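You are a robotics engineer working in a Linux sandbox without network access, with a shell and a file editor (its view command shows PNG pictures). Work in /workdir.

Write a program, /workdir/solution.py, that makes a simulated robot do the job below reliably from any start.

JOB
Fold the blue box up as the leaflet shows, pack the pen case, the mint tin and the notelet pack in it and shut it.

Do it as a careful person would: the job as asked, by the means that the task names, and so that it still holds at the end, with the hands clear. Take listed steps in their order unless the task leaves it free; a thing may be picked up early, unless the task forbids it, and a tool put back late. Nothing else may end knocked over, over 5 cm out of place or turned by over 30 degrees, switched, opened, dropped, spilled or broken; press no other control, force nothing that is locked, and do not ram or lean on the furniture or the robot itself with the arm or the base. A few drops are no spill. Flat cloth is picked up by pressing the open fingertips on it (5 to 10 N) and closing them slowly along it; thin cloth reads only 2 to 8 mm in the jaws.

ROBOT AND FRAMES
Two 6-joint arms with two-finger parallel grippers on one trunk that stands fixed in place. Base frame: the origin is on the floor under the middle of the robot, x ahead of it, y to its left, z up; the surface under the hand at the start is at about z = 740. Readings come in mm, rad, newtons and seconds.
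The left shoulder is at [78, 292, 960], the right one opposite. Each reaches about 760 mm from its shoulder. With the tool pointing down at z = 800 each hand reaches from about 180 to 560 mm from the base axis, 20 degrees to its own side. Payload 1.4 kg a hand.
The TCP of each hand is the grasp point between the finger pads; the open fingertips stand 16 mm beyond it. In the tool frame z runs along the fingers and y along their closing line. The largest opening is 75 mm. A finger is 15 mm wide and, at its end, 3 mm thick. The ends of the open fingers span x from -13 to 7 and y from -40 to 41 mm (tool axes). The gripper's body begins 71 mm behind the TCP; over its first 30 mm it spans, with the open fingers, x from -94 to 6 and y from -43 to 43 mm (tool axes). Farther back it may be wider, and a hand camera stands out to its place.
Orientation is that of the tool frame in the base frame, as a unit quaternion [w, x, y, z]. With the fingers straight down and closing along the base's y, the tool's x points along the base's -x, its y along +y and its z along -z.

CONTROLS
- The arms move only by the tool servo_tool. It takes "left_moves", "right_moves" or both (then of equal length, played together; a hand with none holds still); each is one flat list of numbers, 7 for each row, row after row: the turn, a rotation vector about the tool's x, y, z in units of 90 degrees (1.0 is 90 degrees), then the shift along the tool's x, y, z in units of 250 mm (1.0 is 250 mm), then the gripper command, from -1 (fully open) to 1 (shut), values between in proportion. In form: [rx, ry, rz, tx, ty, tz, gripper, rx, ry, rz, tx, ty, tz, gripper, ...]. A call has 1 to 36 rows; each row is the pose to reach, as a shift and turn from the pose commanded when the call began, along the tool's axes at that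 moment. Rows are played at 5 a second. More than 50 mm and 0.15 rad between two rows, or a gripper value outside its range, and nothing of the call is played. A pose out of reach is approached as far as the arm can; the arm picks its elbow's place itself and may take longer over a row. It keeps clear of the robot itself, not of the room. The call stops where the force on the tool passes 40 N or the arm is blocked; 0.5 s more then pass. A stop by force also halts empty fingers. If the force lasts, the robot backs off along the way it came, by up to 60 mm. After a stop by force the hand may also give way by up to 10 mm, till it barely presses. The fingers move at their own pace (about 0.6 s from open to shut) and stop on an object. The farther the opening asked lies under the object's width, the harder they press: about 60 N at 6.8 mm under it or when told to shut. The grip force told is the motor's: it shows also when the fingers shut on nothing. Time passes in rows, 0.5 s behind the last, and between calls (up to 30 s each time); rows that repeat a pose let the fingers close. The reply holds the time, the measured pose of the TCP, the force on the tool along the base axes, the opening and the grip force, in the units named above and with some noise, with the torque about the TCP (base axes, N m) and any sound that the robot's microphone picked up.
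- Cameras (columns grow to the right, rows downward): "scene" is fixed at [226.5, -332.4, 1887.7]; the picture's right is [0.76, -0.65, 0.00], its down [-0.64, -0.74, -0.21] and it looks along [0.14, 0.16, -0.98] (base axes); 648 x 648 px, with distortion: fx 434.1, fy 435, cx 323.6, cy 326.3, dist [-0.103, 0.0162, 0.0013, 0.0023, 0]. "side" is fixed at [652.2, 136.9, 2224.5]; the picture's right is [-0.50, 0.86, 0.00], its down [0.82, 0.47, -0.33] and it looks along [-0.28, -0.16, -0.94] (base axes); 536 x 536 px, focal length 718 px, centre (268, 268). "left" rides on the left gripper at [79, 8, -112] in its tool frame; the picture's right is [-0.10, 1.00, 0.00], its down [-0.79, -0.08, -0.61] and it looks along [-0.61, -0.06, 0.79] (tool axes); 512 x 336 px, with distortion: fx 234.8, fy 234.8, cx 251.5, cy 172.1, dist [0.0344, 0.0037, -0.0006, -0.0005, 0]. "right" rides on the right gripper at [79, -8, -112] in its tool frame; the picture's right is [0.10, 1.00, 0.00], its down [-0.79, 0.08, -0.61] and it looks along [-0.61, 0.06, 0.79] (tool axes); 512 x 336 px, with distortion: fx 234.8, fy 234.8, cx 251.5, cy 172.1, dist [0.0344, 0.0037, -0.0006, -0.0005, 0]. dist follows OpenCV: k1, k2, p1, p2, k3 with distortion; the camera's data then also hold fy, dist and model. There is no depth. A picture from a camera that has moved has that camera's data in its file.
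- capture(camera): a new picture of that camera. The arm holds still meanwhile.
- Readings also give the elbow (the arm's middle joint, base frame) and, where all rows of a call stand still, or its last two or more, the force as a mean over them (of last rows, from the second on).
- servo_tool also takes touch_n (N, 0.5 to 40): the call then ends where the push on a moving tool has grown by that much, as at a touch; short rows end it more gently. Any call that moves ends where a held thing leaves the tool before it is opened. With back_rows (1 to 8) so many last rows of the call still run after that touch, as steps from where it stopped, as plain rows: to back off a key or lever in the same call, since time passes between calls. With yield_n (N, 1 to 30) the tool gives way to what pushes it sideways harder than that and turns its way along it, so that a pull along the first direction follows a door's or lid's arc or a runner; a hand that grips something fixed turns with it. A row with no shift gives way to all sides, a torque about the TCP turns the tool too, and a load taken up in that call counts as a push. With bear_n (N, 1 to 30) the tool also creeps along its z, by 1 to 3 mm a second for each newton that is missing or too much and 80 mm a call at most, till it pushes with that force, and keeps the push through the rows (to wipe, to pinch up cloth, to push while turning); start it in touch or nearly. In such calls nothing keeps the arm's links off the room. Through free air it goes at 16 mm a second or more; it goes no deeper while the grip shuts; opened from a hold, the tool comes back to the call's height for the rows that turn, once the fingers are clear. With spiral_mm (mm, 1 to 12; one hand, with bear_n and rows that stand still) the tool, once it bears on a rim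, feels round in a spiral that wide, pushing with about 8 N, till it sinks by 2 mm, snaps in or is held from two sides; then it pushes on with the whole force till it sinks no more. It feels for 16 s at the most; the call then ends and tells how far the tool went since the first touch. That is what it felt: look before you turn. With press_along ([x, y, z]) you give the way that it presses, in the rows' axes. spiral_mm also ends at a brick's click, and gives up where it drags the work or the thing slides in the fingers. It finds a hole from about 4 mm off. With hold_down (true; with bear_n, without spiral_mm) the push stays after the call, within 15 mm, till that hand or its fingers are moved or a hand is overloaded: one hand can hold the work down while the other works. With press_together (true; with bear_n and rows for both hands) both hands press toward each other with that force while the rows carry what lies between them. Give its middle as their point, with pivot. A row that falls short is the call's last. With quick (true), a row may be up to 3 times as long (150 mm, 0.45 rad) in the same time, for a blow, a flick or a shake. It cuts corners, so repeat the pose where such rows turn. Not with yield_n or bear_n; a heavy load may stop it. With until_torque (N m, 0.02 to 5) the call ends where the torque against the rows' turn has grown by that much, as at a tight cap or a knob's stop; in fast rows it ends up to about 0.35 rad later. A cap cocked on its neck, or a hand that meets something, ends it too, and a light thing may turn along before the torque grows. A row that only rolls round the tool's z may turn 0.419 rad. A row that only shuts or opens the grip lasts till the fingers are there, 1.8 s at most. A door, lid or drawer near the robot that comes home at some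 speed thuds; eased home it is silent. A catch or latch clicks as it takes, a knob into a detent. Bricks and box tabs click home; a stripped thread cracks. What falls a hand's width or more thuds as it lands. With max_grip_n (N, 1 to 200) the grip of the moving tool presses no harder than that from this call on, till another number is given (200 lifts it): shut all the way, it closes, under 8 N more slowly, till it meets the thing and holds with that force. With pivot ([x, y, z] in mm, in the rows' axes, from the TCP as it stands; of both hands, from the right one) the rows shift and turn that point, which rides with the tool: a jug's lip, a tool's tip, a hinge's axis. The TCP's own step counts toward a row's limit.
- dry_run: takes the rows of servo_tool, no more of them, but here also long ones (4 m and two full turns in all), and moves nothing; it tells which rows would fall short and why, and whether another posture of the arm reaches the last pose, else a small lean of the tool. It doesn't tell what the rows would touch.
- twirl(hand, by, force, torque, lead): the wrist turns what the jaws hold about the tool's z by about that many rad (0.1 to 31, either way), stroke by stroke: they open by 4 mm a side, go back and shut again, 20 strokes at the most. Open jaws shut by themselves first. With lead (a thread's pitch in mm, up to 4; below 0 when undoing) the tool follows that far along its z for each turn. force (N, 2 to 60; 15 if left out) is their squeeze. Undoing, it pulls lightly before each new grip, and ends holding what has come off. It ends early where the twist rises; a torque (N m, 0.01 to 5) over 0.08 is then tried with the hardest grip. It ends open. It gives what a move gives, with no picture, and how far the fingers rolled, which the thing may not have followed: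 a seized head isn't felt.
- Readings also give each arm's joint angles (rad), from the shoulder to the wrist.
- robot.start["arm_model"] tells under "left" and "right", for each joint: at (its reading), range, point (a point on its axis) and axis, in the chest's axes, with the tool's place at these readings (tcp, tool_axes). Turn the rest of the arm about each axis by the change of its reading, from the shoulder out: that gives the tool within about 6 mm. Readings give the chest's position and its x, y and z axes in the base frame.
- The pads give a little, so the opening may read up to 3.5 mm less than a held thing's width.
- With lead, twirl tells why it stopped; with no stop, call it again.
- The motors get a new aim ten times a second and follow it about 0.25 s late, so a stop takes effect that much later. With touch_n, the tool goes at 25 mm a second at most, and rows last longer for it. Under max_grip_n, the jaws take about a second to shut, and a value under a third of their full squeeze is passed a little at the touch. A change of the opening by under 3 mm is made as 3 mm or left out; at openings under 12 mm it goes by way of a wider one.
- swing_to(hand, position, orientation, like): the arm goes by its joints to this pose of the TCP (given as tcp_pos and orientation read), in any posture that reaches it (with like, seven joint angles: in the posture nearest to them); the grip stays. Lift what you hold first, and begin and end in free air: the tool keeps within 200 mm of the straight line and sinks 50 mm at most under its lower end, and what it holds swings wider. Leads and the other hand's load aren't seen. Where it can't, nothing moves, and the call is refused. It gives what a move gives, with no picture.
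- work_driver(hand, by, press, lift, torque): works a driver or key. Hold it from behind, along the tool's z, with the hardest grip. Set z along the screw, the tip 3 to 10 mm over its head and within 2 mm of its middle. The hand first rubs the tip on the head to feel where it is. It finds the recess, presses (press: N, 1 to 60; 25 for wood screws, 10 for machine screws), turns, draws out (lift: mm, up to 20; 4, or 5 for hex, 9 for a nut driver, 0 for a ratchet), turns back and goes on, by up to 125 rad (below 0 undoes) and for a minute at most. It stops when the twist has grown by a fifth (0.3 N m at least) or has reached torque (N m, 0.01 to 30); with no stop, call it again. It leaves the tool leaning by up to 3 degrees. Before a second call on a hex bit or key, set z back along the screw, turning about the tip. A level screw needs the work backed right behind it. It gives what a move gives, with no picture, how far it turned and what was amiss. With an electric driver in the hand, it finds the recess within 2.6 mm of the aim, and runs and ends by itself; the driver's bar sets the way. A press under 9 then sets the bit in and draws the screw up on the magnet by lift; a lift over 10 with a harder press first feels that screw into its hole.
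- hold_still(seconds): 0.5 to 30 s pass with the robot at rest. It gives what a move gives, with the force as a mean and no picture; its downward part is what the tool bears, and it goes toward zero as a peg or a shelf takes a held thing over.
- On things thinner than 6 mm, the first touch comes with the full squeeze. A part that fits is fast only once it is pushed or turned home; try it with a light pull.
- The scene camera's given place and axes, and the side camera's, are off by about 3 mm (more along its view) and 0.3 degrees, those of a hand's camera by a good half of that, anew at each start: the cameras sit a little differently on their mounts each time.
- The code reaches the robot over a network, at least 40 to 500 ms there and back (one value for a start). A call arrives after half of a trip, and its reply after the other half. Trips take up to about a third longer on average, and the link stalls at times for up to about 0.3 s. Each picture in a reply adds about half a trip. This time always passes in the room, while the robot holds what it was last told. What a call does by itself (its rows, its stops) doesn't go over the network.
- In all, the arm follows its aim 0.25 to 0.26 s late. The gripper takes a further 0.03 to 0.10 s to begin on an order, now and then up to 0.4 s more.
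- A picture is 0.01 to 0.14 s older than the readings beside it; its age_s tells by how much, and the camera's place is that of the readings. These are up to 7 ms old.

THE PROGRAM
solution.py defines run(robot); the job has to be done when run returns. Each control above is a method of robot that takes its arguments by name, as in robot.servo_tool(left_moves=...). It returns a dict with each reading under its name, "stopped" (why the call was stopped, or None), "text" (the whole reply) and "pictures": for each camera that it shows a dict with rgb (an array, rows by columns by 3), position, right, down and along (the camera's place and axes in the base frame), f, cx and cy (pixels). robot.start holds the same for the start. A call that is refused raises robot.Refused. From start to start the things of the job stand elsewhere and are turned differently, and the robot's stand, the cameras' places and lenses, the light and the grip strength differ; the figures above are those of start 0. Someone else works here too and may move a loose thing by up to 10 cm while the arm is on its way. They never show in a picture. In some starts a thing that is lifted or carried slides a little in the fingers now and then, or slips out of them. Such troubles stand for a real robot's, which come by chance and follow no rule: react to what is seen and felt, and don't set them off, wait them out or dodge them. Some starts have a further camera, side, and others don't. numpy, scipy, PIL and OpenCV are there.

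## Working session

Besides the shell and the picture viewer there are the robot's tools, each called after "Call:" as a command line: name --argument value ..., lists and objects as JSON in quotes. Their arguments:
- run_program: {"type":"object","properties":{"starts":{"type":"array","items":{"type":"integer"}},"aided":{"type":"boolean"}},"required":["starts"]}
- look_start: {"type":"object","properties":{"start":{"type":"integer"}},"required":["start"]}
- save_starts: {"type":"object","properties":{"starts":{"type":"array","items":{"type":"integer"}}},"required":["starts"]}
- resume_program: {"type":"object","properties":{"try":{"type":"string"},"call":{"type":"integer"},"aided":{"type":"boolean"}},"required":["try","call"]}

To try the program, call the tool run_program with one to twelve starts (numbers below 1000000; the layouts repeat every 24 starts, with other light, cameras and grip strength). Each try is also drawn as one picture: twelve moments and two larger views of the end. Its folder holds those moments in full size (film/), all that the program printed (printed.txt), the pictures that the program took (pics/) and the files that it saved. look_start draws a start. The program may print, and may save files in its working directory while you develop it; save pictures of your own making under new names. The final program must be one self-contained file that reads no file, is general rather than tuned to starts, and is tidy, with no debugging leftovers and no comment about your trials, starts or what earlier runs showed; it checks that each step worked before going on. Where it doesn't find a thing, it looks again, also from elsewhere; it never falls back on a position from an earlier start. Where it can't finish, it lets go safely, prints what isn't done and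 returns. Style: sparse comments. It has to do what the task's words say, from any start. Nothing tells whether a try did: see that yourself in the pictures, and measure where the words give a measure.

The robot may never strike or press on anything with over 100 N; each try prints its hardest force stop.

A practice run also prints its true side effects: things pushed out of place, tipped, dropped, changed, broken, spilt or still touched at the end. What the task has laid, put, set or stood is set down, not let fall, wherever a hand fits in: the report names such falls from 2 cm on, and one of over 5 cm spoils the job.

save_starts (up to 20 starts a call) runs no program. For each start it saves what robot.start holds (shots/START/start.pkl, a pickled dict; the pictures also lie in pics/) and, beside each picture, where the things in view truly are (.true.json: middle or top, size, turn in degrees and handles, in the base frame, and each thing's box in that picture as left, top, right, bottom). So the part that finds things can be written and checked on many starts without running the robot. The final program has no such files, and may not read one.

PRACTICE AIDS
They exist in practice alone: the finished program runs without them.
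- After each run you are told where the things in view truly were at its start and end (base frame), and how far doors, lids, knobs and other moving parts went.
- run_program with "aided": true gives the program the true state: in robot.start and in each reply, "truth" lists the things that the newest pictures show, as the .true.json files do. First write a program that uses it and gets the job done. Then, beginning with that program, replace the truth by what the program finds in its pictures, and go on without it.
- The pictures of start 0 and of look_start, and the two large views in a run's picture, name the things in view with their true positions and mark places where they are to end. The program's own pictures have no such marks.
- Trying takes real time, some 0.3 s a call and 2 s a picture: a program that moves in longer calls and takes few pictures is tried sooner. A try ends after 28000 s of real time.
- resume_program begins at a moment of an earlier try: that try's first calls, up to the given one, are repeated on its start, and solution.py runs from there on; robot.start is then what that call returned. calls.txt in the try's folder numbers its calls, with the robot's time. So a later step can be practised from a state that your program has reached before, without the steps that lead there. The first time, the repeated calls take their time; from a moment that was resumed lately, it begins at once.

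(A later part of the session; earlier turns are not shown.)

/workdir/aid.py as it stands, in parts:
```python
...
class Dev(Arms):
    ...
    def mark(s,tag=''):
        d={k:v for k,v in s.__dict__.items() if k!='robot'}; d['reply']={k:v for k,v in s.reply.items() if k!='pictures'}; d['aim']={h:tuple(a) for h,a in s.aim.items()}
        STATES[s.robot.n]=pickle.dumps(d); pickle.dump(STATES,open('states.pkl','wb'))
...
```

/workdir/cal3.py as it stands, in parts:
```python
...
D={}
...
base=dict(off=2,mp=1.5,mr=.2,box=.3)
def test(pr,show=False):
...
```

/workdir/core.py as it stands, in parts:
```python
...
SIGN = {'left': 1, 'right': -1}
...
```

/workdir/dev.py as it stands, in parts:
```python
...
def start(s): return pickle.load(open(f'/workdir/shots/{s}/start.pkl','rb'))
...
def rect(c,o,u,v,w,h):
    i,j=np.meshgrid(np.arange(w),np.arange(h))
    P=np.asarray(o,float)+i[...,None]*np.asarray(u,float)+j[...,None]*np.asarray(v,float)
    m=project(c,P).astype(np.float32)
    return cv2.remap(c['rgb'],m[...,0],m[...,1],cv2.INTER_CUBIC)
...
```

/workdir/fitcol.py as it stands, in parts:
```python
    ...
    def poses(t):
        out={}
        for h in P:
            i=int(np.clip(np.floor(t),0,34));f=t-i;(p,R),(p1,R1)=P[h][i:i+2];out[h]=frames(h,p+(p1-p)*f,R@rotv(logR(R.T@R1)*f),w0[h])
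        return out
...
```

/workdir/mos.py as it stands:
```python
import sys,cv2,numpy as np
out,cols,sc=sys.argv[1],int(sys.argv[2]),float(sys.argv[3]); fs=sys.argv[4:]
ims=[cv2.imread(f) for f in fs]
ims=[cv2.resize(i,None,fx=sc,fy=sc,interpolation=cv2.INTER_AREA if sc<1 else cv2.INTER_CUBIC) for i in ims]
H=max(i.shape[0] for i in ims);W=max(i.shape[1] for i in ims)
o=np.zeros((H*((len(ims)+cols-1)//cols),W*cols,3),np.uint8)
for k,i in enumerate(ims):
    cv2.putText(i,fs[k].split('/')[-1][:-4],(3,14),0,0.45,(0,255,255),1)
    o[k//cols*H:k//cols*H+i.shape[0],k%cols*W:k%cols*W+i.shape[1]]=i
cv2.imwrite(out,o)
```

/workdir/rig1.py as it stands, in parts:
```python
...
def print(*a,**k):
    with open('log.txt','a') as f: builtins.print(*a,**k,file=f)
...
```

```bash
cd /workdir && cat > cal4.py <<'E'
from cal3 import *
rich={**base,**dict(sag=.2,play=.3,dir=.2,bp=3,br=.5,len=2,gain=.5,twist=.3)}
def tips(pr):
    out=[]
    for k,L in D.items():
        Js=[np.concatenate([np.array(J[n]).T*v for n,v in pr.items()],1) for J,x,W in L]
        Jt=[np.concatenate([np.array(J[n]).T*v*(n not in('mp','mr')) for n,v in pr.items()],1) for J,x,W in L]
        A=np.concatenate([l[2]@J for J,l in zip(Js,L)]);b=np.concatenate([l[2]@l[1] for l in L]); y=np.linalg.solve(A.T@A+np.eye(A.shape[1]),A.T@b)
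        out.append(np.array([J@y for J in Jt])[:,:3])
    return out
for L in D.values():
    for J,_,_ in L: J['bz']=J['bp'][2:]
r=tips(rich)
for name,pr in dict(base=base,bz={**base,'bz':3},rigid={**base,'bp':3,'br':.6}).items():
    t=tips(pr); print(name,test(pr)[1],[ (a-b).mean(0).round(1) for a,b in zip(t,r)])
# shared
sh=dict(sag=.3,play=.3,dir=.2,len=3,gain=.5,mp=3,mr=.5,bp=3,br=.5)
for drop in([],['br'],['br','bp'],['br','bp','len','gain'],['sag','play','len','gain','mp','mr']):
  S={k:v for k,v in sh.items() if k not in drop}; A=[];b=[];raw=[]
  for i,(k,L) in enumerate(D.items()):
    m=SIGN[k[1]]; mir=dict(mp=[1,m,1],mr=[m,1,m],bp=[1,m,1],br=[m,1])
    for J,x,W in L:
        own=np.concatenate([np.array(J[n]).T*v for n,v in base.items()],1); row=np.zeros((6,6*own.shape[1])); row[:,i*own.shape[1]:(i+1)*own.shape[1]]=own
        row=np.c_[np.concatenate([np.array(J[n]).T*v*np.array(mir.get(n,1)) for n,v in S.items()],1),row]; A.append(W@row); b.append(W@x); raw.append((row,x))
  A=np.concatenate(A);b=np.concatenate(b); y=np.linalg.solve(A.T@A+np.eye(A.shape[1]),A.T@b); i=0;t=''
  for n,v in S.items(): m=len(J[n]);t+=' %s %s'%(n,y[i:i+m]*v);i+=m
  print(np.std([r@y-x for r,x in raw],0),t)
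E
python3 cal4.py
```

```text
base [1.59 1.85 1.58 0.98 1.27 1.  ] [array([ 0.5, -0.3, -2.7]), array([ 1. ,  0.1, -1.8]), array([-0.2,  0.6, -0.7]), array([ 0.9, -0.2, -0.3]), array([ 0.5,  0.2, -0.7]), array([-1.2, -0.9, -1.3])]
bz [1.64 1.84 1.57 0.98 1.27 0.99] [array([ 0.6, -0.3, -2.3]), array([ 1. ,  0.2, -1.4]), array([-0.1,  0.6, -0.4]), array([ 0.9, -0.2,  0. ]), array([ 0.6,  0.2, -0.2]), array([-1.2, -0.9, -1.4])]
rigid [1.39 1.34 1.2  0.85 1.22 0.86] [array([ 0.6, -0.7, -2.9]), array([ 0.6,  0.3, -1.5]), array([ 0.3, -0.7, -1.8]), array([ 0.6,  0.2, -1.2]), array([ 0.2, -0.2, -0.4]), array([ 0.2,  0.3, -2. ])]
[1.11 0.99 1.21 0.66 1.08 0.75]  sag [-0.04  0.17  0.17  0.15] play [0.15 0.12] dir [-0.11 -0.02  0.01 -0.01 -0.01 -0.04] len [-0.29 -0.24 -0.43] gain [ 0.09  0.58  0.2   0.07 -0.13 -0.02] mp [ 1.06 -0.18 -0.95] mr [ 0.04 -0.19 -0.2 ] bp [ 3.64 -0.09 -0.04] br [-0.03 -0.93]
[1.13 1.01 1.43 0.79 1.12 0.86]  sag [-0.    0.22  0.26  0.07] play [0.2  0.15] dir [-0.12 -0.03  0.01 -0.01 -0.   -0.04] len [-2.32 -1.83  0.86] gain [ 0.26  0.93  0.63  0.35  0.2  -0.05] mp [ 1.06 -0.42 -1.97] mr [-0.02 -0.18 -0.15] bp [ 6.71 -1.62  1.38]
[1.15 1.09 1.42 0.79 1.1  0.93]  sag [-0.02  0.22 -0.02 -0.03] play [0.19 0.14] dir [-0.12 -0.03  0.01 -0.02  0.   -0.06] len [ 1.45  1.17 -0.4 ] gain [-0.26  0.28 -0.03 -0.09  0.06 -0.06] mp [ 1.17 -0.4  -0.98] mr [-0.01 -0.21 -0.14]
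[1.19 1.14 1.44 0.81 1.12 0.91]  sag [ 0.02  0.12  0.14 -0.32] play [0.2  0.14] dir [-0.14 -0.02  0.03 -0.02  0.   -0.09] mp [ 0.92 -0.4  -1.27] mr [-0.02 -0.16 -0.14]
[1.24 1.06 1.21 0.77 1.19 0.77]  dir [-0.12 -0.02  0.   -0.04 -0.03 -0.05] bp [ 3.36  0.35 -0.49] br [ 0.15 -0.82]
```

```bash
cd /workdir && mkdir -p old && mv e[0-9]*.py old/ && cat > p1.py <<'E'
from collections import namedtuple
from itertools import product

import cv2
import numpy as np
from scipy.ndimage import map_coordinates
from scipy.spatial import cKDTree

rad, deg, norm = np.radians, np.degrees, np.linalg.norm
X, Y, Z = np.eye(3)
ZERO = np.zeros(3)
TABLE = 740.0


class Failed(Exception):
    pass


def unit(v):
    return v / np.maximum(norm(v, axis=-1, keepdims=True), 1e-9)


def rotation(vector):
    return cv2.Rodrigues(np.array(vector, float))[0]


def turn(axis, degrees):
    return rotation(axis * rad(degrees))


def rotvec(R):
    v = np.array([R[2, 1] - R[1, 2], R[0, 2] - R[2, 0], R[1, 0] - R[0, 1]]) / 2
    if np.trace(R) < -0.9:
        return cv2.Rodrigues(np.ascontiguousarray(R))[0].ravel()
    return unit(v) * np.arctan2(norm(v), (np.trace(R) - 1) / 2)


# ---------------------------------------------------------------- arms

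SIGN = {'left': 1, 'right': -1}
OTHER = {'left': 'right', 'right': 'left'}
LOW = np.array([-2.583, -1.536, 0.49, -1.536, 0.035, -2.059])
HIGH = np.array([3.019, 2.059, 3.054, 1.536, 3.107, 2.059])
UPPER, FORE, BEND, WRIST = 264.0, 252.24, 0.24017, 74.0
TOOL = np.array([44.0, 0, 166.3])
TIP, PAD = np.array([0, 0, 16.0]), np.array([6, 0, 16.0])
STIFFNESS = np.array([80, 80, 80, 12, 10, 10]) * 1000.0
# Balls (x, y, z, radius in the tool frame) that enclose camera, wrist and gripper.
BULK = np.array([(79, 0, -112, 32), (-44, 0, -166, 48), (-44, 0, -120, 46), (-60, 0, -36, 25), (0, 0, 0, 20)]
                + [(x, y, -85, 22) for x in (-90, 0) for y in (-43, 43)])


def forward(hand, q):
    """TCP, tool axes, and a point and the axis of each joint."""
    s = SIGN[hand]
    heading = rotation(-s * q[0] * Z)
    across = heading[:, 1]
    base = np.array([60, 300.0 * s, 960])
    shoulder = base + 20 * heading[:, 0]
    elbow = shoulder + UPPER * heading @ rotation(q[1] * Y) @ Z
    wrist = elbow + FORE * heading @ rotation((q[1] + q[2] - BEND) * Y) @ Z
    link = heading @ rotation((q[1] + q[2] + q[3]) * Y)
    centre = wrist + WRIST * link[:, 2]
    R = link @ rotation(-s * (q[4] - np.pi / 2) * X) @ rotation(-s * q[5] * Z)
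    points = np.array([base, shoulder, elbow, wrist, centre, centre])
    axes = np.array([-s * Z, across, across, across, -s * link[:, 0], -s * R[:, 2]])
    return centre + R @ TOOL, R, points, axes


def inverse(hand, p, R):
    """Joint angles for one pose of the TCP, or for an array of poses."""
    s = SIGN[hand]
    x, y, z = (p - R @ TOOL - [60, 300.0 * s, 960]).T
    heading = np.arctan2(y, x)
    ahead = np.cos(heading) * R.T[:, 0] + np.sin(heading) * R.T[:, 1]
    aside = np.cos(heading) * R.T[2, 1] - np.sin(heading) * R.T[2, 0]
    pitch = np.arctan2(ahead[2], R.T[2, 2]) % (2 * np.pi)
    front = np.cos(pitch) * ahead - np.sin(pitch) * R.T[:, 2]
    r, z = np.hypot(x, y) - 20 - WRIST * np.sin(pitch), z - WRIST * np.cos(pitch)
    elbow = np.arccos(np.clip((r * r + z * z - UPPER ** 2 - FORE ** 2) / (2 * UPPER * FORE), -1, 1))
    lift = np.arctan2(r, z) - np.arctan2(FORE * np.sin(elbow), UPPER + FORE * np.cos(elbow))
    return np.array([-s * heading, lift, elbow + BEND, pitch - lift - elbow - BEND,
                     np.pi / 2 + s * np.arcsin(np.clip(aside, -1, 1)), s * np.arctan2(front[1], front[0])]).T


def margin(q):
    return deg(np.minimum(q - LOW, HIGH - q).min(-1))


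def shelf_gap(centres):
    d = np.stack([centres[..., 0] - 160, abs(centres[..., 1]) - 435, abs(centres[..., 2] - 841) - 21], -1)
    return (norm(np.maximum(d, 0), axis=-1) - BULK[:, 3]).min(-1)


def tool(camera_side, lean=0):
    """Fingers down, the camera toward `camera_side`, the wrist leaning to that side."""
    x = unit(camera_side)
    return np.array([x, np.cross(-Z, x), -Z]).T @ turn(Y, -lean)


class Aim(namedtuple('Aim', 'point R width at force', defaults=(TIP, ZERO))):
    """The tool's point `at` is to lie at `point` and push there with `force`."""

    def joints(self, hand):
        return inverse(hand, self.point - self.R @ self.at, self.R)

    def bulk(self):
        return self.point[..., None, :] + (BULK[:, :3] - self.at) @ self.R.swapaxes(-1, -2)

    def ease(self, hand):
        """Room to spare, in degrees at the joints' stops and half millimetres at the robot's shelf."""
        return np.minimum(margin(self.joints(hand)), shelf_gap(self.bulk()) / 2)

    def toward(self, other, t):
        mixed = [a + (b - a) * t for a, b in zip(self, other)]
        return Aim(*mixed)._replace(R=self.R @ rotation(rotvec(self.R.T @ other.R) * t))

    def but(self, shift=0, **changes):
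        return self._replace(point=self.point + shift, **changes)


class Frame(namedtuple('Frame', 'origin R')):
    """A place and axes, or an array of them; the axes may be mirrored."""

    def point(self, p):
        return self.origin + np.asarray(p, float) @ self.R.swapaxes(-1, -2)

    def local(self, p):
        return (p - self.origin) @ self.R

    def aim(self, p, R, width, at=PAD, force=ZERO):
        mirror = np.array([1, np.linalg.det(self.R.reshape(-1, 3, 3)[0]).round(), 1])
        return Aim(self.point(p), self.R @ R * mirror, width, at * mirror, self.R @ force)

    def hinged(self, pivot, axis, degrees):
        T = turn(axis, degrees)
        return Frame(self.point(pivot - T @ pivot), self.R @ T)


HOME = Frame(ZERO, np.eye(3))
E
cat > q2.py <<'E'
from p1 import *
import core
np.set_printoptions(precision=0,suppress=True,linewidth=250)
q=np.array([.3,.4,1.2,1.,1.3,.5])
for h in SIGN: print(abs(inverse(h,*forward(h,q)[:2])-q).max())
xs=np.arange(300,521,20); ys=np.arange(-140,181,40); yaws=np.arange(140,221,10)
G=list(product(yaws,xs,ys)); FS=Frame(np.array([(x,y,740) for a,x,y in G],float),np.array([turn(Z,a) for a,x,y in G]))
def ease(h,aims): return np.min([FS.aim(*a).ease(h) for a in aims],0)
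def show(name,e,sel=None):
    e=e.reshape(len(yaws),len(xs),len(ys)); print(name); print('    '+'|'.join(('%d'%a).center(len(ys)) for a in yaws))
    for i,x in list(enumerate(xs))[::-1]:
        print(x,'|'.join(''.join('.' if v<0 else str(min(9,int(v/2))) for v in e[k,i,::-1]) for k in range(len(yaws))))
A=HOME.aim
def wall(s,t,cam,lean=15,r=14,v=0): return HOME.hinged(np.array([s*96.5,0,1.5]),-s*Y,t-90).aim([s*96.5,v,1.5+r],tool(cam*Y,lean),0)
def ear(s,e,t,flip,lean=12):
    c,n=np.cos(rad(t)),np.sin(rad(t)); d=np.array([-s*n,e*c,0]); return A(np.array([s*97.5,e*88.3,24])+d*(36+6*flip),tool(d*flip,lean),0)
if __name__=='__main__':
  print('columns y from',ys[-1],'to',ys[0])
  tot=[]
  for s in(1,-1):
    o={(h,cam):ease(h,[wall(s,t,cam) for t in(85,105,125,148)]+[wall(s,88,cam,r=80)]) for h in SIGN for cam in(1,-1)}
    print({k:round((v>3).mean(),2) for k,v in o.items()}); tot.append(np.max(list(o.values()),0)); show('side %d'%s,tot[-1])
  E=[]
  for s in(1,-1):
    for e,h in((1,'right'),(-1,'left')):
        o=[ease(h,[ear(s,e,t,f) for t in np.linspace(0,149,9)]) for f in(1,-1)]
        two=np.minimum(np.max([ease(h,[ear(s,e,t,f) for t in np.linspace(0,90,6)]) for f in(1,-1)],0),np.max([ease(h,[ear(s,e,t,f) for t in np.linspace(48,149,6)]) for f in(1,-1)],0))
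        print(s,e,(np.max(o,0)>3).mean()); E.append(two)
  show('ears',np.min(E,0)); tot+=E
  fr=[A([20,v,z],turn(X,t)@tool(X,15),w,[6,w/2,16]) for v,z,t,w in((-205,5,50,40),(-93,38,65,75),(-93,5,0,30),(-190,40,-33,75),(-200,0,0,75))]
  tot.append(np.minimum(ease('left',fr),ease('right',[A([0,60,3],tool(Y,35),0)]))); show('front',tot[-1]); show('all',np.min(tot,0))
E
python3 q2.py
```

```text
4.440892098500626e-16
4.440892098500626e-16
columns y from 180 to -140
{('left', 1): np.float64(0.0), ('left', -1): np.float64(0.1), ('right', 1): np.float64(0.09), ('right', -1): np.float64(0.0)}
side 1
       140   |   150   |   160   |   170   |   180   |   190   |   200   |   210   |   220   
520 .........|.........|.........|.........|.........|.........|.........|.........|.........
500 .........|.........|.........|.........|.........|.........|.........|.........|.........
480 .........|.........|.........|.........|.........|.........|.........|.........|.........
460 .....3763|.........|.........|.........|.........|.........|.........|.........|13673....
440 ....79997|......00.|.........|.........|.........|.........|.........|..00.....|579997...
420 ...999999|....05543|.........|.........|.........|.........|.........|134550...|7999999..
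400 ...999999|...299976|......000|.........|.........|.........|0000.....|4679992..|9999999..
380 ..5999999|..1999998|....34433|.........|.........|.........|233443...|78999991.|99999995.
360 ..4444444|..5555555|...577766|.....0111|.........|11110....|5667775..|55555555.|44444444.
340 .........|.00000000|..2222222|0...11111|110....01|111111...|22222222.|000000000|.........
320 .........|.........|.........|.........|.........|.........|.........|.........|.........
300 .........|.........|.........|.........|.........|.........|.........|.........|.........
{('left', 1): np.float64(0.11), ('left', -1): np.float64(0.41), ('right', 1): np.float64(0.34), ('right', -1): np.float64(0.08)}
side -1
       140   |   150   |   160   |   170   |   180   |   190   |   200   |   210   |   220   
520 .........|.........|.........|.........|.........|.........|.........|.........|.........
500 ........0|.........|.........|.........|.........|.........|.........|.........|30.......
480 ......179|........3|.........|.........|.........|.........|.........|63.......|9971.....
460 2....4999|......289|.......06|.........|.........|4........|960......|9982.....|99994....
440 93..59999|6....4999|4.....499|51.....49|85......5|994.....1|9994.....|99994....|999995..3
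420 980399999|96..49999|860..5999|984...699|998....89|9996...48|99995..06|999994..6|999999308
400 997999999|995299999|997.49999|9994.6999|9999..999|99996.499|999994.79|999999259|999999979
380 789999999|898999999|799799999|989959999|799988999|999995998|999999799|999999989|999999998
360 589999999|679999999|488999999|769999999|589999998|799999996|999999988|999999997|999999998
340 669999999|349999999|266999999|548999999|369999996|599999984|999999966|999999994|999999996
320 349999999|069999999|059999999|336999998|159999995|389999963|899999995|999999996|999999994
300 028888888|.66666666|.45555555|124444444|034444443|244444442|555555554|666666666|888888882
1 1 0.35699588477366256
1 -1 0.4002057613168724
-1 1 0.3837448559670782
-1 -1 0.4660493827160494
ears
       140   |   150   |   160   |   170   |   180   |   190   |   200   |   210   |   220   
520 .........|.........|.........|.........|.........|.........|.........|.........|.........
500 .........|.........|.........|.........|.........|.........|.........|.........|.........
480 .........|.........|.........|.........|.........|.........|.........|.........|.........
460 .........|.........|.........|.........|.........|.........|.........|.........|.........
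440 .........|.........|.........|.........|.........|.........|.........|.........|.........
420 .........|.........|..02.....|.........|.........|.........|......20.|.........|.........
400 .........|.........|...11....|.........|.........|.........|.....11..|.........|.........
380 .........|.........|...000...|..0......|.........|.......0.|....000..|.........|.........
360 .........|.........|.........|.........|.........|.........|.........|.........|.........
340 .........|.........|.........|.........|.........|.........|.........|.........|.........
320 .........|.........|.........|.........|.........|.........|.........|.........|.........
300 .........|.........|.........|.........|.........|.........|.........|.........|.........
front
       140   |   150   |   160   |   170   |   180   |   190   |   200   |   210   |   220   
520 .........|.........|.........|..3998...|.09997...|...595...|.....0...|.........|.........
500 .........|.........|.........|.399994..|.999992..|..6997...|....63...|.........|.........
480 .........|.........|....279..|0899999..|6999998..|.599994..|...8950..|.....2...|.........
460 .........|.........|...69996.|49999994.|99999992.|2999996..|..99972..|...264...|.........
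440 .........|.........|..599999.|79999999.|99999996.|99999982.|.899984..|..11111..|.........
420 .........|.....4665|.28999993|899999991|99999998.|99999994.|44444440.|.........|.........
400 .........|...279999|059999999|999999997|999999992|99999995.|.........|.........|.........
380 .........|..1699999|279999999|999999998|999999994|444444440|.........|.........|.........
360 .....232.|.04899999|499999999|999999999|999999995|.........|.........|.........|.........
340 ...046666|.37999999|699999999|999999999|666666666|.........|.........|.........|.........
320 ..0111111|158888888|799999999|444444444|111111111|.........|.........|.........|.........
300 .........|333333333|444444444|.........|.........|.........|.........|.........|.........
all
       140   |   150   |   160   |   170   |   180   |   190   |   200   |   210   |   220   
520 .........|.........|.........|.........|.........|.........|.........|.........|.........
500 .........|.........|.........|.........|.........|.........|.........|.........|.........
480 .........|.........|.........|.........|.........|.........|.........|.........|.........
460 .........|.........|.........|.........|.........|.........|.........|.........|.........
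440 .........|.........|.........|.........|.........|.........|.........|.........|.........
420 .........|.........|.........|.........|.........|.........|.........|.........|.........
400 .........|.........|.........|.........|.........|.........|.........|.........|.........
380 .........|.........|....00...|.........|.........|.........|.........|.........|.........
360 .........|.........|.........|.........|.........|.........|.........|.........|.........
340 .........|.........|.........|.........|.........|.........|.........|.........|.........
320 .........|.........|.........|.........|.........|.........|.........|.........|.........
300 .........|.........|.........|.........|.........|.........|.........|.........|.........
```

```bash
cd /workdir && cat > q3.py <<'E'
from q2 import *
import q2
def show(name,e):
    e=e.reshape(len(yaws),len(xs),len(ys)); print(name.ljust(13)+'|'.join(('%d'%a).center(len(ys)) for a in yaws[1:6]))
    for i,x in list(enumerate(xs))[::-1][2:]:
        print(x,'|'.join(''.join('.' if v<0 else str(min(9,int(v/2))) for v in e[k,i,::-1]) for k in range(6)))
s=1
o={(h,cam,l,v):ease(h,[wall(s,t,cam,l,v=v) for t in(85,105,125,148)]+[wall(s,88,cam,l,r=80,v=v)]) for h in SIGN for cam in(1,-1) for l in(-15,15,30,45) for v in(-50,0,50)}
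print(sorted([(float(round((v>3).mean(),2)),k) for k,v in o.items()])[-8:]); show('near',np.max(list(o.values()),0))
E=[]
for s in(1,-1):
    for e,h in((1,'right'),(-1,'left')):
        opt=list(product((1,-1),(-15,0,12,30)))
        f=lambda a,b:np.array([ease(h,[ear(s,e,t,f,l) for t in np.linspace(a,b,7)]) for f,l in opt])
        one=f(0,149);two=np.minimum(f(0,90).max(0),f(48,149).max(0)); print(s,e,(one>3).mean(1)*100,(two>3).mean()); E.append(two)
        if s==1: show('ear %d %d'%(s,e),two)
show('far ears',np.minimum(*E[2:]))
E
python3 q3.py
```

```text
4.440892098500626e-16
4.440892098500626e-16
[(0.22, ('right', 1, 30, 50)), (0.23, ('left', -1, 30, 0)), (0.31, ('left', -1, 45, -50)), (0.32, ('right', 1, 45, 50)), (0.34, ('left', -1, 45, 0)), (0.34, ('right', 1, 45, 0)), (0.35, ('right', 1, 45, -50)), (0.37, ('left', -1, 45, 50))]
near            150   |   160   |   170   |   180   |   190   
480 999999999|999999999|999999999|.2797520.|.........|..0257972
460 999999999|999999999|999999999|699999951|.........|.15999999
440 999999999|999999999|999999999|999999995|.........|259999999
420 999999999|999999999|999999999|999999998|.37766773|589999999
400 999999999|999999999|999999999|999999999|699999999|799999999
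380 999999999|999999999|999999999|999999999|999999999|999999999
360 779999999|899999999|889999999|777888888|777777777|688888877
340 344777777|344777777|355556666|333444566|222222222|666544433
320 20.222222|101222222|221111111|123333333|.........|333333332
300 20...0233|111....01|111111110|.........|.........|.........
1 1 [ 0.  0.  0.  0. 29. 37. 36. 27.] 0.5864197530864198
ear 1 1         150   |   160   |   170   |   180   |   190   
480 .....1587|...358530|.34531..4|..0..0489|....36899|..3589999
460 .....3798|...247741|.24642..4|101...389|...037999|..2479999
440 .....2699|...137852|0167531.4|2220..389|....37999|..1479999
420 .....1576|...058554|.057752.4|35320.279|....26999|..0699999
400 .....0333|...255540|.24652211|44431.279|0...16999|..2699999
380 .........|...000000|.134311..|2431..145|10..05999|..1599999
360 .........|.........|.........|031....00|0....4999|..0489999
340 .........|.........|.........|.........|.....3444|...379999
320 .........|.........|.........|.........|.........|...166666
300 .........|.........|.........|.........|.........|...011111
1 -1 [ 0.  0.  0.  0. 36. 44. 40. 31.] 0.6409465020576132
ear 1 -1        150   |   160   |   170   |   180   |   190   
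480 999999999|999999997|999999975|99999853.|999863...|99840..0.
460 999999999|999999999|999999964|99999742.|9999730..|9983...10
440 999999999|999999999|999999983|99999741.|999973...|9983..022
420 999999999|999999999|999999975|99999960.|999962...|9972.0235
400 999999999|999999999|999999964|99999962.|999961...|9972.1344
380 999999999|999999999|999999853|99999951.|999950..0|5541..134
360 999999999|999999999|999999972|99999840.|99994....|000....13
340 999999999|999999998|999999974|9999973..|44443....|.........
320 999999999|999999997|999999963|6666661..|.........|.........
300 999999999|888888886|666666652|1111110..|.........|.........
-1 1 [23. 41. 38. 27.  0.  0.  0.  0.] 0.4537037037037037
-1 -1 [29. 50. 47. 34.  0.  0.  0.  0.] 0.5421810699588477
far ears        150   |   160   |   170   |   180   |   190   
480 .........|.........|.........|.........|.........|.........
460 .........|.........|.........|.........|.........|.........
440 .........|.........|.........|....6....|.........|.....6...
420 .........|.........|..24.....|...696...|....99...|....696..
400 .........|...1.....|.02462...|..4999...|...6996..|....9994.
380 .........|...03....|..13685..|..68997..|..099990.|...79986.
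360 .........|...025...|..05899..|.4689990.|..899998.|..0999864
340 .........|....255..|..247992.|.3579998.|.39999993|..8999753
320 .........|....1485.|..147998.|02479999.|.79999997|..9999742
300 ......2..|....0489.|..036999.|015899996|268999986|.69999851
```

```bash
cd /workdir && for r in 018 019 020; do echo "## $r"; grep -v '^ear' runs/${r}_start0/log.txt | cut -c1-170 | head -24; done; cat old/e10.py; tail -3 runs/019_start0/calls.txt; stat -c '%y %n' runs/019_start0/* runs/019_start0/pics/000_left.png| cut -c12-19,36-
```

```text
## 018
44 above r at [77.  29.3 14.2] lag [ 0.5 -0.7  3.2] rot [-0.3 -0.   0.2] F [0.6 0.2 0.9] w 74.9 0.1
45 touch r at [80.  33.8  0.5] lag [ 3.5  3.8 -2.5] rot [ 0.5 -0.7  0. ] F [0.7 3.2 4.5] w 74.9 0.1
   SEE 46  [403.4 -12.8] 161.2 tilt 0 
47 pressed r at [81.8 40.1 -3.4] lag [ 5.3 10.1 -6.4] rot [ 1.5 -1.5 -0.1] F [-0.7 -1.2 28.2] w 74.9 0.0
   SEE 48  [403.4 -12.8] 161.2 tilt 0 
49 shut r at [84.9 40.6 -4.6] lag [ 8.4 10.6 -7.6] rot [ 2.  -1.5  0.1] F [ 0.3 -0.5 25.4] w 63.7 14.1
   SEE 50  [400.2 -11.6] 161.5 tilt 0 
51 4 r at [87.2 40.  -5.6] lag [10.7 10.  -8.6] rot [ 1.8 -1.7  0.4] F [ 0.6  1.  26. ] w 55.0 13.3
   SEE 52  [400.2 -11.6] 161.5 tilt 0 RS=23
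53 8 r at [90.9 39.3 -4.6] lag [14.4  9.3 -7.6] rot [ 1.7 -2.2  0.6] F [ 2.2 -0.5 26.9] w 49.6 11.6
   SEE 54  [400.2 -11.6] 161.5 tilt 0 RS=28
55 12 r at [95.1 38.  -2.9] lag [18.6  8.  -5.9] rot [ 1.6 -3.6  0.8] F [ 3.3 -0.2 26.8] w 44.5 15.5
   SEE 56  [400.2 -11.6] 161.5 tilt 0 RS=33
57 16 r at [96.7 36.8 -1.5] lag [20.2  6.8 -4.5] rot [ 1.4 -3.8  0.9] F [ 5.1 -0.4 27.4] w 43.8 17.1
   SEE 58  [400.2 -11.6] 161.5 tilt 0 RS=38
59 20 r at [96.  35.8 -1.1] lag [19.5  5.8 -4.1] rot [ 1.3 -3.   0.9] F [ 5.  -0.  26.4] w 43.8 16.5
   SEE 60  [400.2 -11.6] 161.5 tilt 0 RS=41
61 25 r at [95.1 35.4 -1. ] lag [18.6  5.4 -4. ] rot [ 1.1 -2.9  1.1] F [ 3.6 -0.2 27.1] w 43.5 16.9
   SEE 62  [400.4 -11.6] 161.3 tilt 0 RS=46
63 30 r at [94.9 35.7 -1.2] lag [18.4  5.7 -4.2] rot [ 1.4 -2.5  1.5] F [ 6.8  0.8 27.5] w 43.2 17.7
   SEE 64  [400.4 -11.8] 161.4 tilt 0 RS=51
65 35 r at [94.7 34.9 -0.7] lag [18.2  4.9 -3.7] rot [ 1.2 -2.2  1.6] F [ 5.  -1.3 27. ] w 42.9 15.9
   SEE 66  [400.4 -11.8] 161.4 tilt 0 RS=56
67 42 r at [94.2 35.5 -0.2] lag [17.7  5.5 -3.2] rot [ 1.3 -2.4  1.3] F [ 2.2 -4.1 26.4] w 42.2 16.4
## 019
77 shut r at [91.8 34.4 -1.4] lag [ 0.3  4.4 -4.4] rot [0.8 0.1 0.4] F [ 0.7  3.1 18.6] w 29.4 4.0
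   SEE 78  [402.  -13.4] 160.9 tilt 0 RS=58
79 10 r at [84.8 33.7 -2.6] lag [-6.7  3.7 -5.6] rot [0.8 3.  0.5] F [ 1.   4.9 19.7] w 2.6 39.0
   SEE 80  [401.  -13.4] 160.9 tilt 0 RS=95
   SEE 82  [405.  -15.8] 160.8 tilt 0 RS=47
MARK  82
84 90 r at [93.7 31.6 11.5] lag [-2.8  1.6  0. ] rot [ 0.3  1.8 -0. ] F [2.5 2.5 8.5] w 1.9 59.4
   SEE 85  [409.8 -14. ] 160.5 tilt 0 RS=88
   SEE 87  [419.  -15.4] 159.0 tilt 0 RS=47
90 90 r at [93.3 27.9 16.7] lag [-3.2 -2.1  5.2] rot [-0.3  2.1  0.2] F [1.3 0.4 9.7] w 1.9 60.5
   SEE 91  [426.8  -9.6] 158.8 tilt 0 RS=87
   SEE 93  [436.2 -10.2] 157.6 tilt 0 RS=47
95 110 r at [86.2 25.8 15.9] lag [-6.9 -4.2  5. ] rot [-0.8  2.5 -0.2] F [ 2.4  3.9 10.7] w 1.9 59.8
   SEE 96  [444.2  -8.4] 157.2 tilt 0 RS=107
   SEE 98  [446.   -6.6] 157.0 tilt 0 RS=54
100 125 r at [85.  27.7 12. ] lag [-5.8 -2.3  2.3] rot [-0.4  2.2 -0.1] F [2.3 2.4 8. ] w 1.9 60.1
   SEE 101  [451.4  -5.8] 156.5 tilt 0 RS=122
   SEE 103  [452.8  -5. ] 156.2 tilt 0 RS=63
105 140 r at [85.7 30.7  7.7] lag [-3.1  0.7 -0.3] rot [-0.   1.4  0.6] F [-0.2 -0.6  6.5] w 2.2 60.2
   SEE 106  [454.6  -3.2] 156.5 tilt 0 RBE=-3 RFE=-3 RS=138
   SEE 108  [455.2  -4.2] 155.9 tilt 0 RBE=-1 RFE=-1 RS=72
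111 140 r at [88.  31.   6.7] lag [-0.9  1.  -1.2] rot [-0.   1.3  0.9] F [6.3 6.4 8.5] w 1.9 60.0
   SEE 112  [455.4  -3.6] 156.4 tilt 0 RBE=-6 RFE=-6 RS=138
   SEE 114  [456.2  -4.6] 155.8 tilt 0 RBE=-1 RFE=-1 RS=82
## 020
   SEE 117 after 30 s [456.2  -4.6] 155.8 tilt 0 LS=3 RS=82
   SEE 120  [388.6 -10. ] 158.0 tilt 0 RS=81
122 140 r at [87.2 30.   8. ] lag [-1.7 -0.   0.1] rot [-0.3  1.6  0.6] F [3.7 3.4 6.3] M [-184  163 -150] w 1.9 59.8
123 140 r at [87.1 29.8  7.9] lag [-1.8 -0.2 -0. ] rot [-0.2  1.6  0.6] F [1.7 1.6 6.9] M [-32 160 -40] w 1.9 60.4
   SEE 124  [389.6  -8. ] 158.6 tilt 0 RBE=-5 RFE=-5 RS=138
   SEE 126  [391.2  -8. ] 158.1 tilt 0 RBE=-1 RFE=-1 RS=82
128 140 r at [87.1 30.5  7.9] lag [-1.7  0.5 -0. ] rot [-0.2  1.6  0.6] F [3.7 3.5 5.4] M [-165  171 -170] w 1.9 60.3
129 140 r at [86.9 30.1  8.1] lag [-1.9  0.1  0.2] rot [-0.2  1.6  0.6] F [2.  0.9 6.5] M [-60 148 -40] w 1.9 60.1
   SEE 130  [392.6  -7. ] 158.6 tilt 0 RBE=-5 RFE=-5 RS=138
   SEE 132  [393.2  -7.2] 158.3 tilt 0 RBE=-1 RFE=-1 RS=82
134 150 r at [80.9 29.2  7.2] lag [-6.9 -0.8  0.7] rot [-0.9  4.5  2.4] F [ 5.6  3.7 10.2] M [ 268 1001  130] w 2.6 60.2
135 150 r at [80.1 28.7  7.4] lag [-7.8 -1.3  0.9] rot [-0.8  4.4  2.1] F [ 1.3 -1.1  7.8] M [333 326 160] w 2.2 59.8
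   SEE 136  [402.  -5.] 160.1 tilt 0 RBE=-17 RFE=-17 RS=144
   SEE 138  [402.4  -5.6] 159.8 tilt 0 RBE=-4 RFE=-4 RS=85
140 150 r at [83.2 29.2  7.8] lag [-4.6 -0.8  1.3] rot [-1.   3.8  2.2] F [1.3 1.  6.2] M [ 174  885 -130] w 2.6 60.6
141 150 r at [82.2 29.6  7.5] lag [-5.7 -0.4  1. ] rot [-0.7  3.6  1.8] F [3.7 1.8 7. ] M [290 341 150] w 2.2 60.5
   SEE 142  [407.6  -3.6] 161.3 tilt 0 RBE=-21 RFE=-20 RS=145
   SEE 144  [408.4  -4.8] 160.7 tilt 0 RBE=-9 RFE=-8 RS=86
   SEE 147  [408.4  -4.8] 160.7 tilt 0 
   SEE 149  [408.4  -4.8] 160.7 tilt 0 
def lift(g,h,hinge,out,L,cam,lean,phi,grip=18,P=32,d=20):
    axis=np.cross(out,Z); R0=tool(cam,lean); sy=np.sign(R0[:,1]@out)
    def A(f,w,dz=0,F=0,cmd=None):
        return g.at(hinge-out*d+Z*(1.5+dz),turn(axis,f)@R0,w if cmd is None else cmd,[6,-sy*w/2,16],-F*Z)
    w0=min(L+d+7,75)
    g.go(h,A(-2,w0,70),max_grip_n=grip); g.go(h,A(-2,w0,8),step=25); g.rep(h,'above')
    g.go(h,A(-2,w0,-2),A(-2,w0,0,P),step=6); g.rep(h,'pressed')
    path=[A(-2,L+d,0,P,0)]*4
    for f in np.arange(3,phi+1,5.): path.append(A(f,d*np.cos(rad(f))+np.sqrt(L*L-(d*np.sin(rad(f)))**2)-4,0,P*max(0.6,1-max(f-15,0)/60),0))
    g.go(h,*path); g.rep(h,'tilted'); g.see(h)
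    last=path[-1]
    g.go(h,last.but(force=-3*Z),last.but(force=0*Z,width=75,at=np.array([6,-sy*37.5,16]),shift=4*Z),rest=2); g.see(h)
    return A
def crease(g,h,hinge,out,cam,lean,angles,depth=12,P=4):
    axis=np.cross(out,Z); R0=tool(cam,lean)
    def A(t,w,r=depth,F=0): return g.at(hinge+turn(axis,t)@out*r,turn(axis,t-90)@R0,w,[6,0,16],-F*Z)
    for t in angles:
        g.go(h,A(90,70,8),max_grip_n=60); g.go(h,A(90,40,8),A(90,20,10),A(90,0),rest=2); g.rep(h,'pinch'); g.see(h)
        g.go(h,A(t,0,F=P),swing=5); g.rep(h,t); g.see(h)
        g.go(h,A(t-13,0),A(t-13,40),rest=2); g.see(h)
    g.go(h,A(90,40,80))

def lift2(g,h,hinge,out,L,cam,lean,phis,grip=18,P=32,d=20):
    axis=np.cross(out,Z); R0=tool(cam,lean); sy=np.sign(R0[:,1]@out)
    def A(f,w,dz=0,F=0,cmd=None):
        return g.at(hinge-out*d+Z*(1.5+dz),turn(axis,f)@R0,w if cmd is None else cmd,[6,-sy*w/2,16],-F*Z)
    w0=min(L+d+7,75)
    g.go(h,A(-2,w0,70),max_grip_n=grip); g.go(h,A(-2,w0,8),step=25); g.rep(h,'above')
    g.go(h,A(-2,w0,-2),A(-2,w0,0,5),step=6); g.rep(h,'touch'); g.see(h)
    g.go(h,A(-2,w0,0,P),step=6); g.rep(h,'pressed'); g.see(h)
    g.go(h,A(-2,L+d,0,P,0),rest=3); g.rep(h,'shut'); g.see(h)
    for f in phis:
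        g.go(h,A(f,g.width(h),0,P,0)); g.rep(h,f); g.see(h)
    last=A(f,g.width(h),0,P,0)
    g.go(h,last.but(force=-3*Z),last.but(force=0*Z,width=75,at=np.array([6,-sy*37.5,16]),shift=4*Z),rest=2); g.see(h)
    g.go(h,A(20,75,60))


def run(robot):
    g=Dev(robot,n0=114); h='right'
    hinge=np.array([96.5,30,1.5]); out=X; axis=np.cross(out,Z); R0=tool(Y,17)
    def C(t,w,r=10,F=0): return g.at(hinge+turn(axis,t)@out*r,turn(axis,t-90)@R0,w,[6,0,16],-F*Z)
    g.go(h,C(82,70)); g.robot.hold_still(seconds=30); g.see(h,tag='after 30 s')
    g.go(h,C(82,0),rest=3,max_grip_n=200); g.o=np.array([385,-10,742.]); g.B=turn(Z,158); g.go(h,C(82,0),step=10); g.see(h)
    for t,wait in((140,30),(140,30),(150,2),(150,10)):
        g.go(h,C(g.ang['RS'],0),rest=3); g.go(h,C(t,0,F=6),swing=5); g.rep(h,t)
        g.reply=g.robot.hold_still(seconds=wait)
        g.rep(h,t); g.see(h)
        g.go(h,C(88,0),C(88,70),rest=3); g.see(h)
    g.go(h,C(90,50,80)); g.robot.hold_still(seconds=30); g.see(h);g.robot.hold_still(seconds=30); g.see(h)
113 184.9 s servo_tool
114 185.1 s capture
115 187.1 s servo_tool
00:00:00 runs/019_start0/calls.txt
02:23:56 runs/019_start0/film
00:00:00 runs/019_start0/film.png
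02:23:33 runs/019_start0/log.txt
02:23:33 runs/019_start0/pics
02:23:35 runs/019_start0/printed.txt
02:21:37 runs/019_start0/solution.py
02:22:20 runs/019_start0/state82.pklstat: cannot statx 'runs/019_start0/pics/000_left.png': No such file or directory
```

```bash
cd /workdir && cat > q4.py <<'E'
from q2 import *
def show(name,e):
    e=e.reshape(len(yaws),len(xs),len(ys)); print(name.ljust(14)+'|'.join(('%d'%a).center(len(ys)) for a in yaws[1:8]))
    for i,x in list(enumerate(xs))[::-1][2:-1]:
        print(x,'|'.join(''.join('.' if v<0 else str(min(9,int(v/2))) for v in e[k,i,::-1]) for k in range(8)))
E=[]
for s in(1,-1):
    for e,h in((1,'right'),(-1,'left')):
        opt=list(product((1,-1),(-15,0,12,30)))
        E.append(np.array([ease(h,[ear(s,e,t,f,l) for t in np.linspace(30,149,7)]) for f,l in opt]).max(0))
show('ears',np.min(E,0))
def lid(bw,l,f=HOME): return f.hinged(np.array([0,91.6,1.5]),X,bw).hinged(np.array([0,139.6,1.5]),X,l)
G_=ease('left',[A([20,-88.2,14],tool(X,15),0)])
def wing(s,a,lean,back=0,bw=42,l=7):
    R=np.array([-s*X,np.cross(-Y,-s*X),-Y]).T@turn(Y,-lean)
    return lid(bw,l).hinged(np.array([s*92.1,0,1.5]),-s*Y,a).aim([s*110,278+back,1.5],R,0)
for s in(1,-1):
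    o=np.array([ease('right',[wing(s,a,l) for a in np.linspace(30,153,6)]+[wing(s,a,l,60) for a in(30,88)]) for l in(-30,-18,-5)]); print((o>4).mean(1)*100)
    show('wing %d'%s,np.minimum(o.max(0),G_))
def flap(bw,l,a,u,lean,r=12): return lid(bw,l).hinged(np.array([0,312.7,1.5]),X,a-90).aim([u,312.7,1.5+r],tool(X,lean),0)
o=np.array([ease('right',[flap(*p,u,l) for p in((42,7,0),(45,7,50),(35,0,100),(25,-3,132))]+[flap(42,7,0,u,l,60)]) for u in(0,40) for l in(15,30)]); print((o>4).mean(1)*100); show('flap',np.minimum(o.max(0),G_))
def S(bw,l,t,v): return Aim(lid(bw,l).point([10,v,0]),turn(-X,t)@tool(X,15),0,PAD)
def fork(l,fl,a,b,u=-20):
    L=lid(90,l); P=L.point([u,312.7-a,0]); Q=L.hinged(np.array([0,312.7,1.5]),X,fl).point([u,312.7+b,0]); d=P-Q
    return Aim(P,turn(X,deg(np.arctan2(d[2],d[1])))@tool(X,15),norm(d),np.array([6,-norm(d)/2,16]))
show('close',np.minimum(ease('right',[S(10,4,45,345),S(12,4,60,305),S(90,15,45,270),S(90,60,40,252),Aim(np.array([-20,96,30.]),turn(-X,45)@tool(X,15),0,PAD)]),ease('left',[fork(52,50,25,36),fork(68,108,25,27),fork(82,105,25,27),A([15,-93,42],turn(X,50)@tool(X,15),0)])))
E
python3 q4.py
```

```text
4.440892098500626e-16
4.440892098500626e-16
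ears             150   |   160   |   170   |   180   |   190   |   200   |   210   
480 .........|.........|.........|.........|.........|.........|.........|.........
460 .........|.........|....2....|.........|.........|.........|.....2...|.........
440 .........|.........|....3....|....7....|.........|.....7...|.....3...|.........
420 .........|.........|....37...|...576...|....99...|....675..|....73...|.........
400 .........|.........|....26...|..1499...|...6996..|....9941.|....62...|.........
380 .........|......1..|....156..|..06997..|..099990.|...79960.|...651...|...1.....
360 .........|......0..|....046..|..258990.|..699996.|..099852.|...640...|...0.....
340 .........|.........|.....111.|..146666.|.35999953|..666641.|..111....|.........
320 .........|.........|.........|...11111.|.07888870|..11111..|.........|.........
[40. 38. 32.]
wing 1           150   |   160   |   170   |   180   |   190   |   200   |   210   
480 9999995..|99999991.|99999952.|999720...|530......|.........|.........|.........
460 99999991.|99999997.|99999862.|999842...|850......|.........|.........|.........
440 99999999.|999999975|99999862.|999953...|961......|.........|.........|.........
420 777777765|999999875|99999863.|999975...|9731.....|0........|.........|.........
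400 444444443|777776661|99998865.|999975...|9943.....|1........|.........|.........
380 333333331|44444442.|88887763.|999875...|99650....|2........|.........|.........
360 333333330|3333333..|5555554..|999875...|99861....|400......|.........|.........
340 33333333.|3333333..|333333...|666665...|66664....|222......|.........|.........
320 33333332.|3333333..|333333...|444444...|11111....|.........|.........|.........
[13. 23. 23.]
wing -1          150   |   160   |   170   |   180   |   190   |   200   |   210   
480 9999995..|999962...|9852.....|.........|.........|.........|.........|.........
460 99999981.|9999630..|9962.....|.........|.........|.........|.........|.........
440 99999985.|9999752..|9963.....|52.......|.........|.........|.........|.........
420 999999850|9999863..|99730....|63.......|.........|.........|.........|.........
400 99999986.|9999963..|998520...|630......|.........|.........|.........|.........
380 99999876.|9999973..|999641...|741......|.........|.........|.........|.........
360 99999765.|9999974..|999751...|8510.....|1........|.........|.........|.........
340 99998655.|9999974..|999861...|9632.....|2........|.........|.........|.........
320 99998655.|9999764..|999962...|55530....|1........|.........|.........|.........
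[20. 41. 20. 37.]
flap             150   |   160   |   170   |   180   |   190   |   200   |   210   
480 .........|......41.|....1798.|...699991|.49999996|999999971|999994...|.........
460 .......1.|.....059.|....28994|...699999|.49999999|999999983|9999971..|.........
440 ......02.|.....1575|....28999|...699999|.49999999|999999983|9999983..|553......
420 .......25|.....2259|....38899|..0699999|.49999999|999999994|9999995..|99961....
400 ......122|......366|....33699|..0599999|.39999999|999999994|99999961.|99994....
380 .........|.....0111|.....3666|..0568986|.39999999|999999995|99999962.|999962...
360 .........|.........|....02222|..0138885|.28999999|777777775|55555553.|444443...
340 .........|.........|.........|...033333|.25566655|222222222|00000000.|.........
320 .........|.........|.........|.........|.00111110|.........|.........|.........
close            150   |   160   |   170   |   180   |   190   |   200   |   210   
480 .........|.........|4897.....|9998.....|9998.....|29971....|.........|.........
460 .........|.........|55555....|99997....|99997....|99996....|.........|.........
440 .........|.........|000000...|999994...|999995...|999982...|1........|.........
420 .........|.........|.........|999998...|999997...|999994...|993......|.........
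400 .........|.........|.........|6666665..|9999994..|9999960..|9992.....|.........
380 .........|.........|.........|1111111..|9999996..|9999972..|44440....|.........
360 .........|.........|.........|.......0.|99999983.|5555553..|.........|.........
340 .........|.........|.........|.........|77777775.|0000000..|.........|.........
320 .........|.........|.........|.........|22222222.|.........|.........|.........
```

```bash
cd /workdir && python3 mos.py v/a.png 3 0.66 shots/{18,17,10,20,4,11}/pics/000_scene.png
```

```text
(no output)
```

View /workdir/v/a.png

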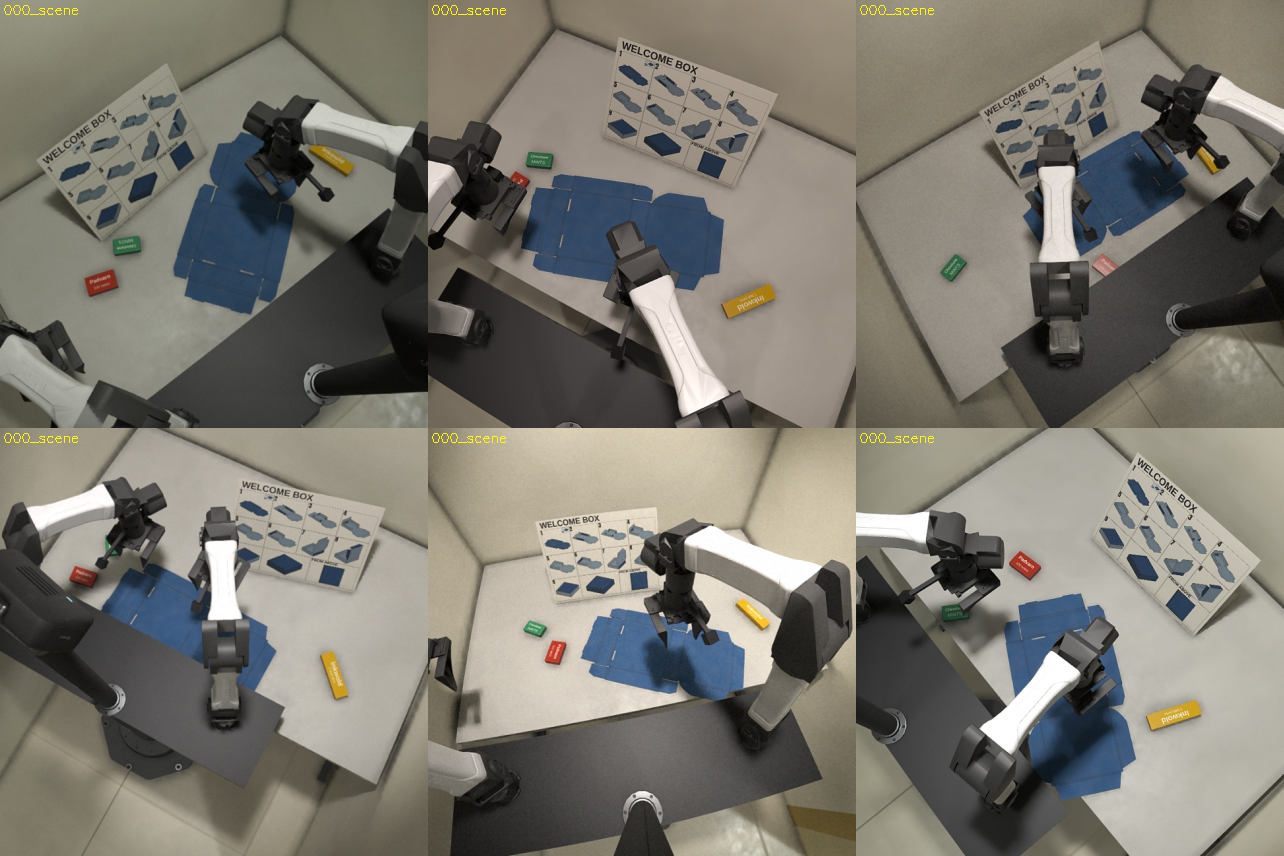

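```bash
cd /workdir && python3 - <<'E'
from dev import *
ims=[]
for s in range(24):
    d=start(s);best=d['pictures']['scene']
    im=rect(best,[1080,960,740],[0,-6,0],[-6,0,0],320,180)[:,:,::-1].copy()
    for y in(-600,0,600): cv2.line(im,((960-y)//6,0),((960-y)//6,180),(0,0,255))
    cv2.putText(im,str(s),(2,14),0,.55,(0,255,255),2);ims.append(im)
cv2.imwrite('v/a.png',np.vstack([np.hstack(ims[r*4:r*4+4]) for r in range(6)]))
E
```

```text
(no output)
```

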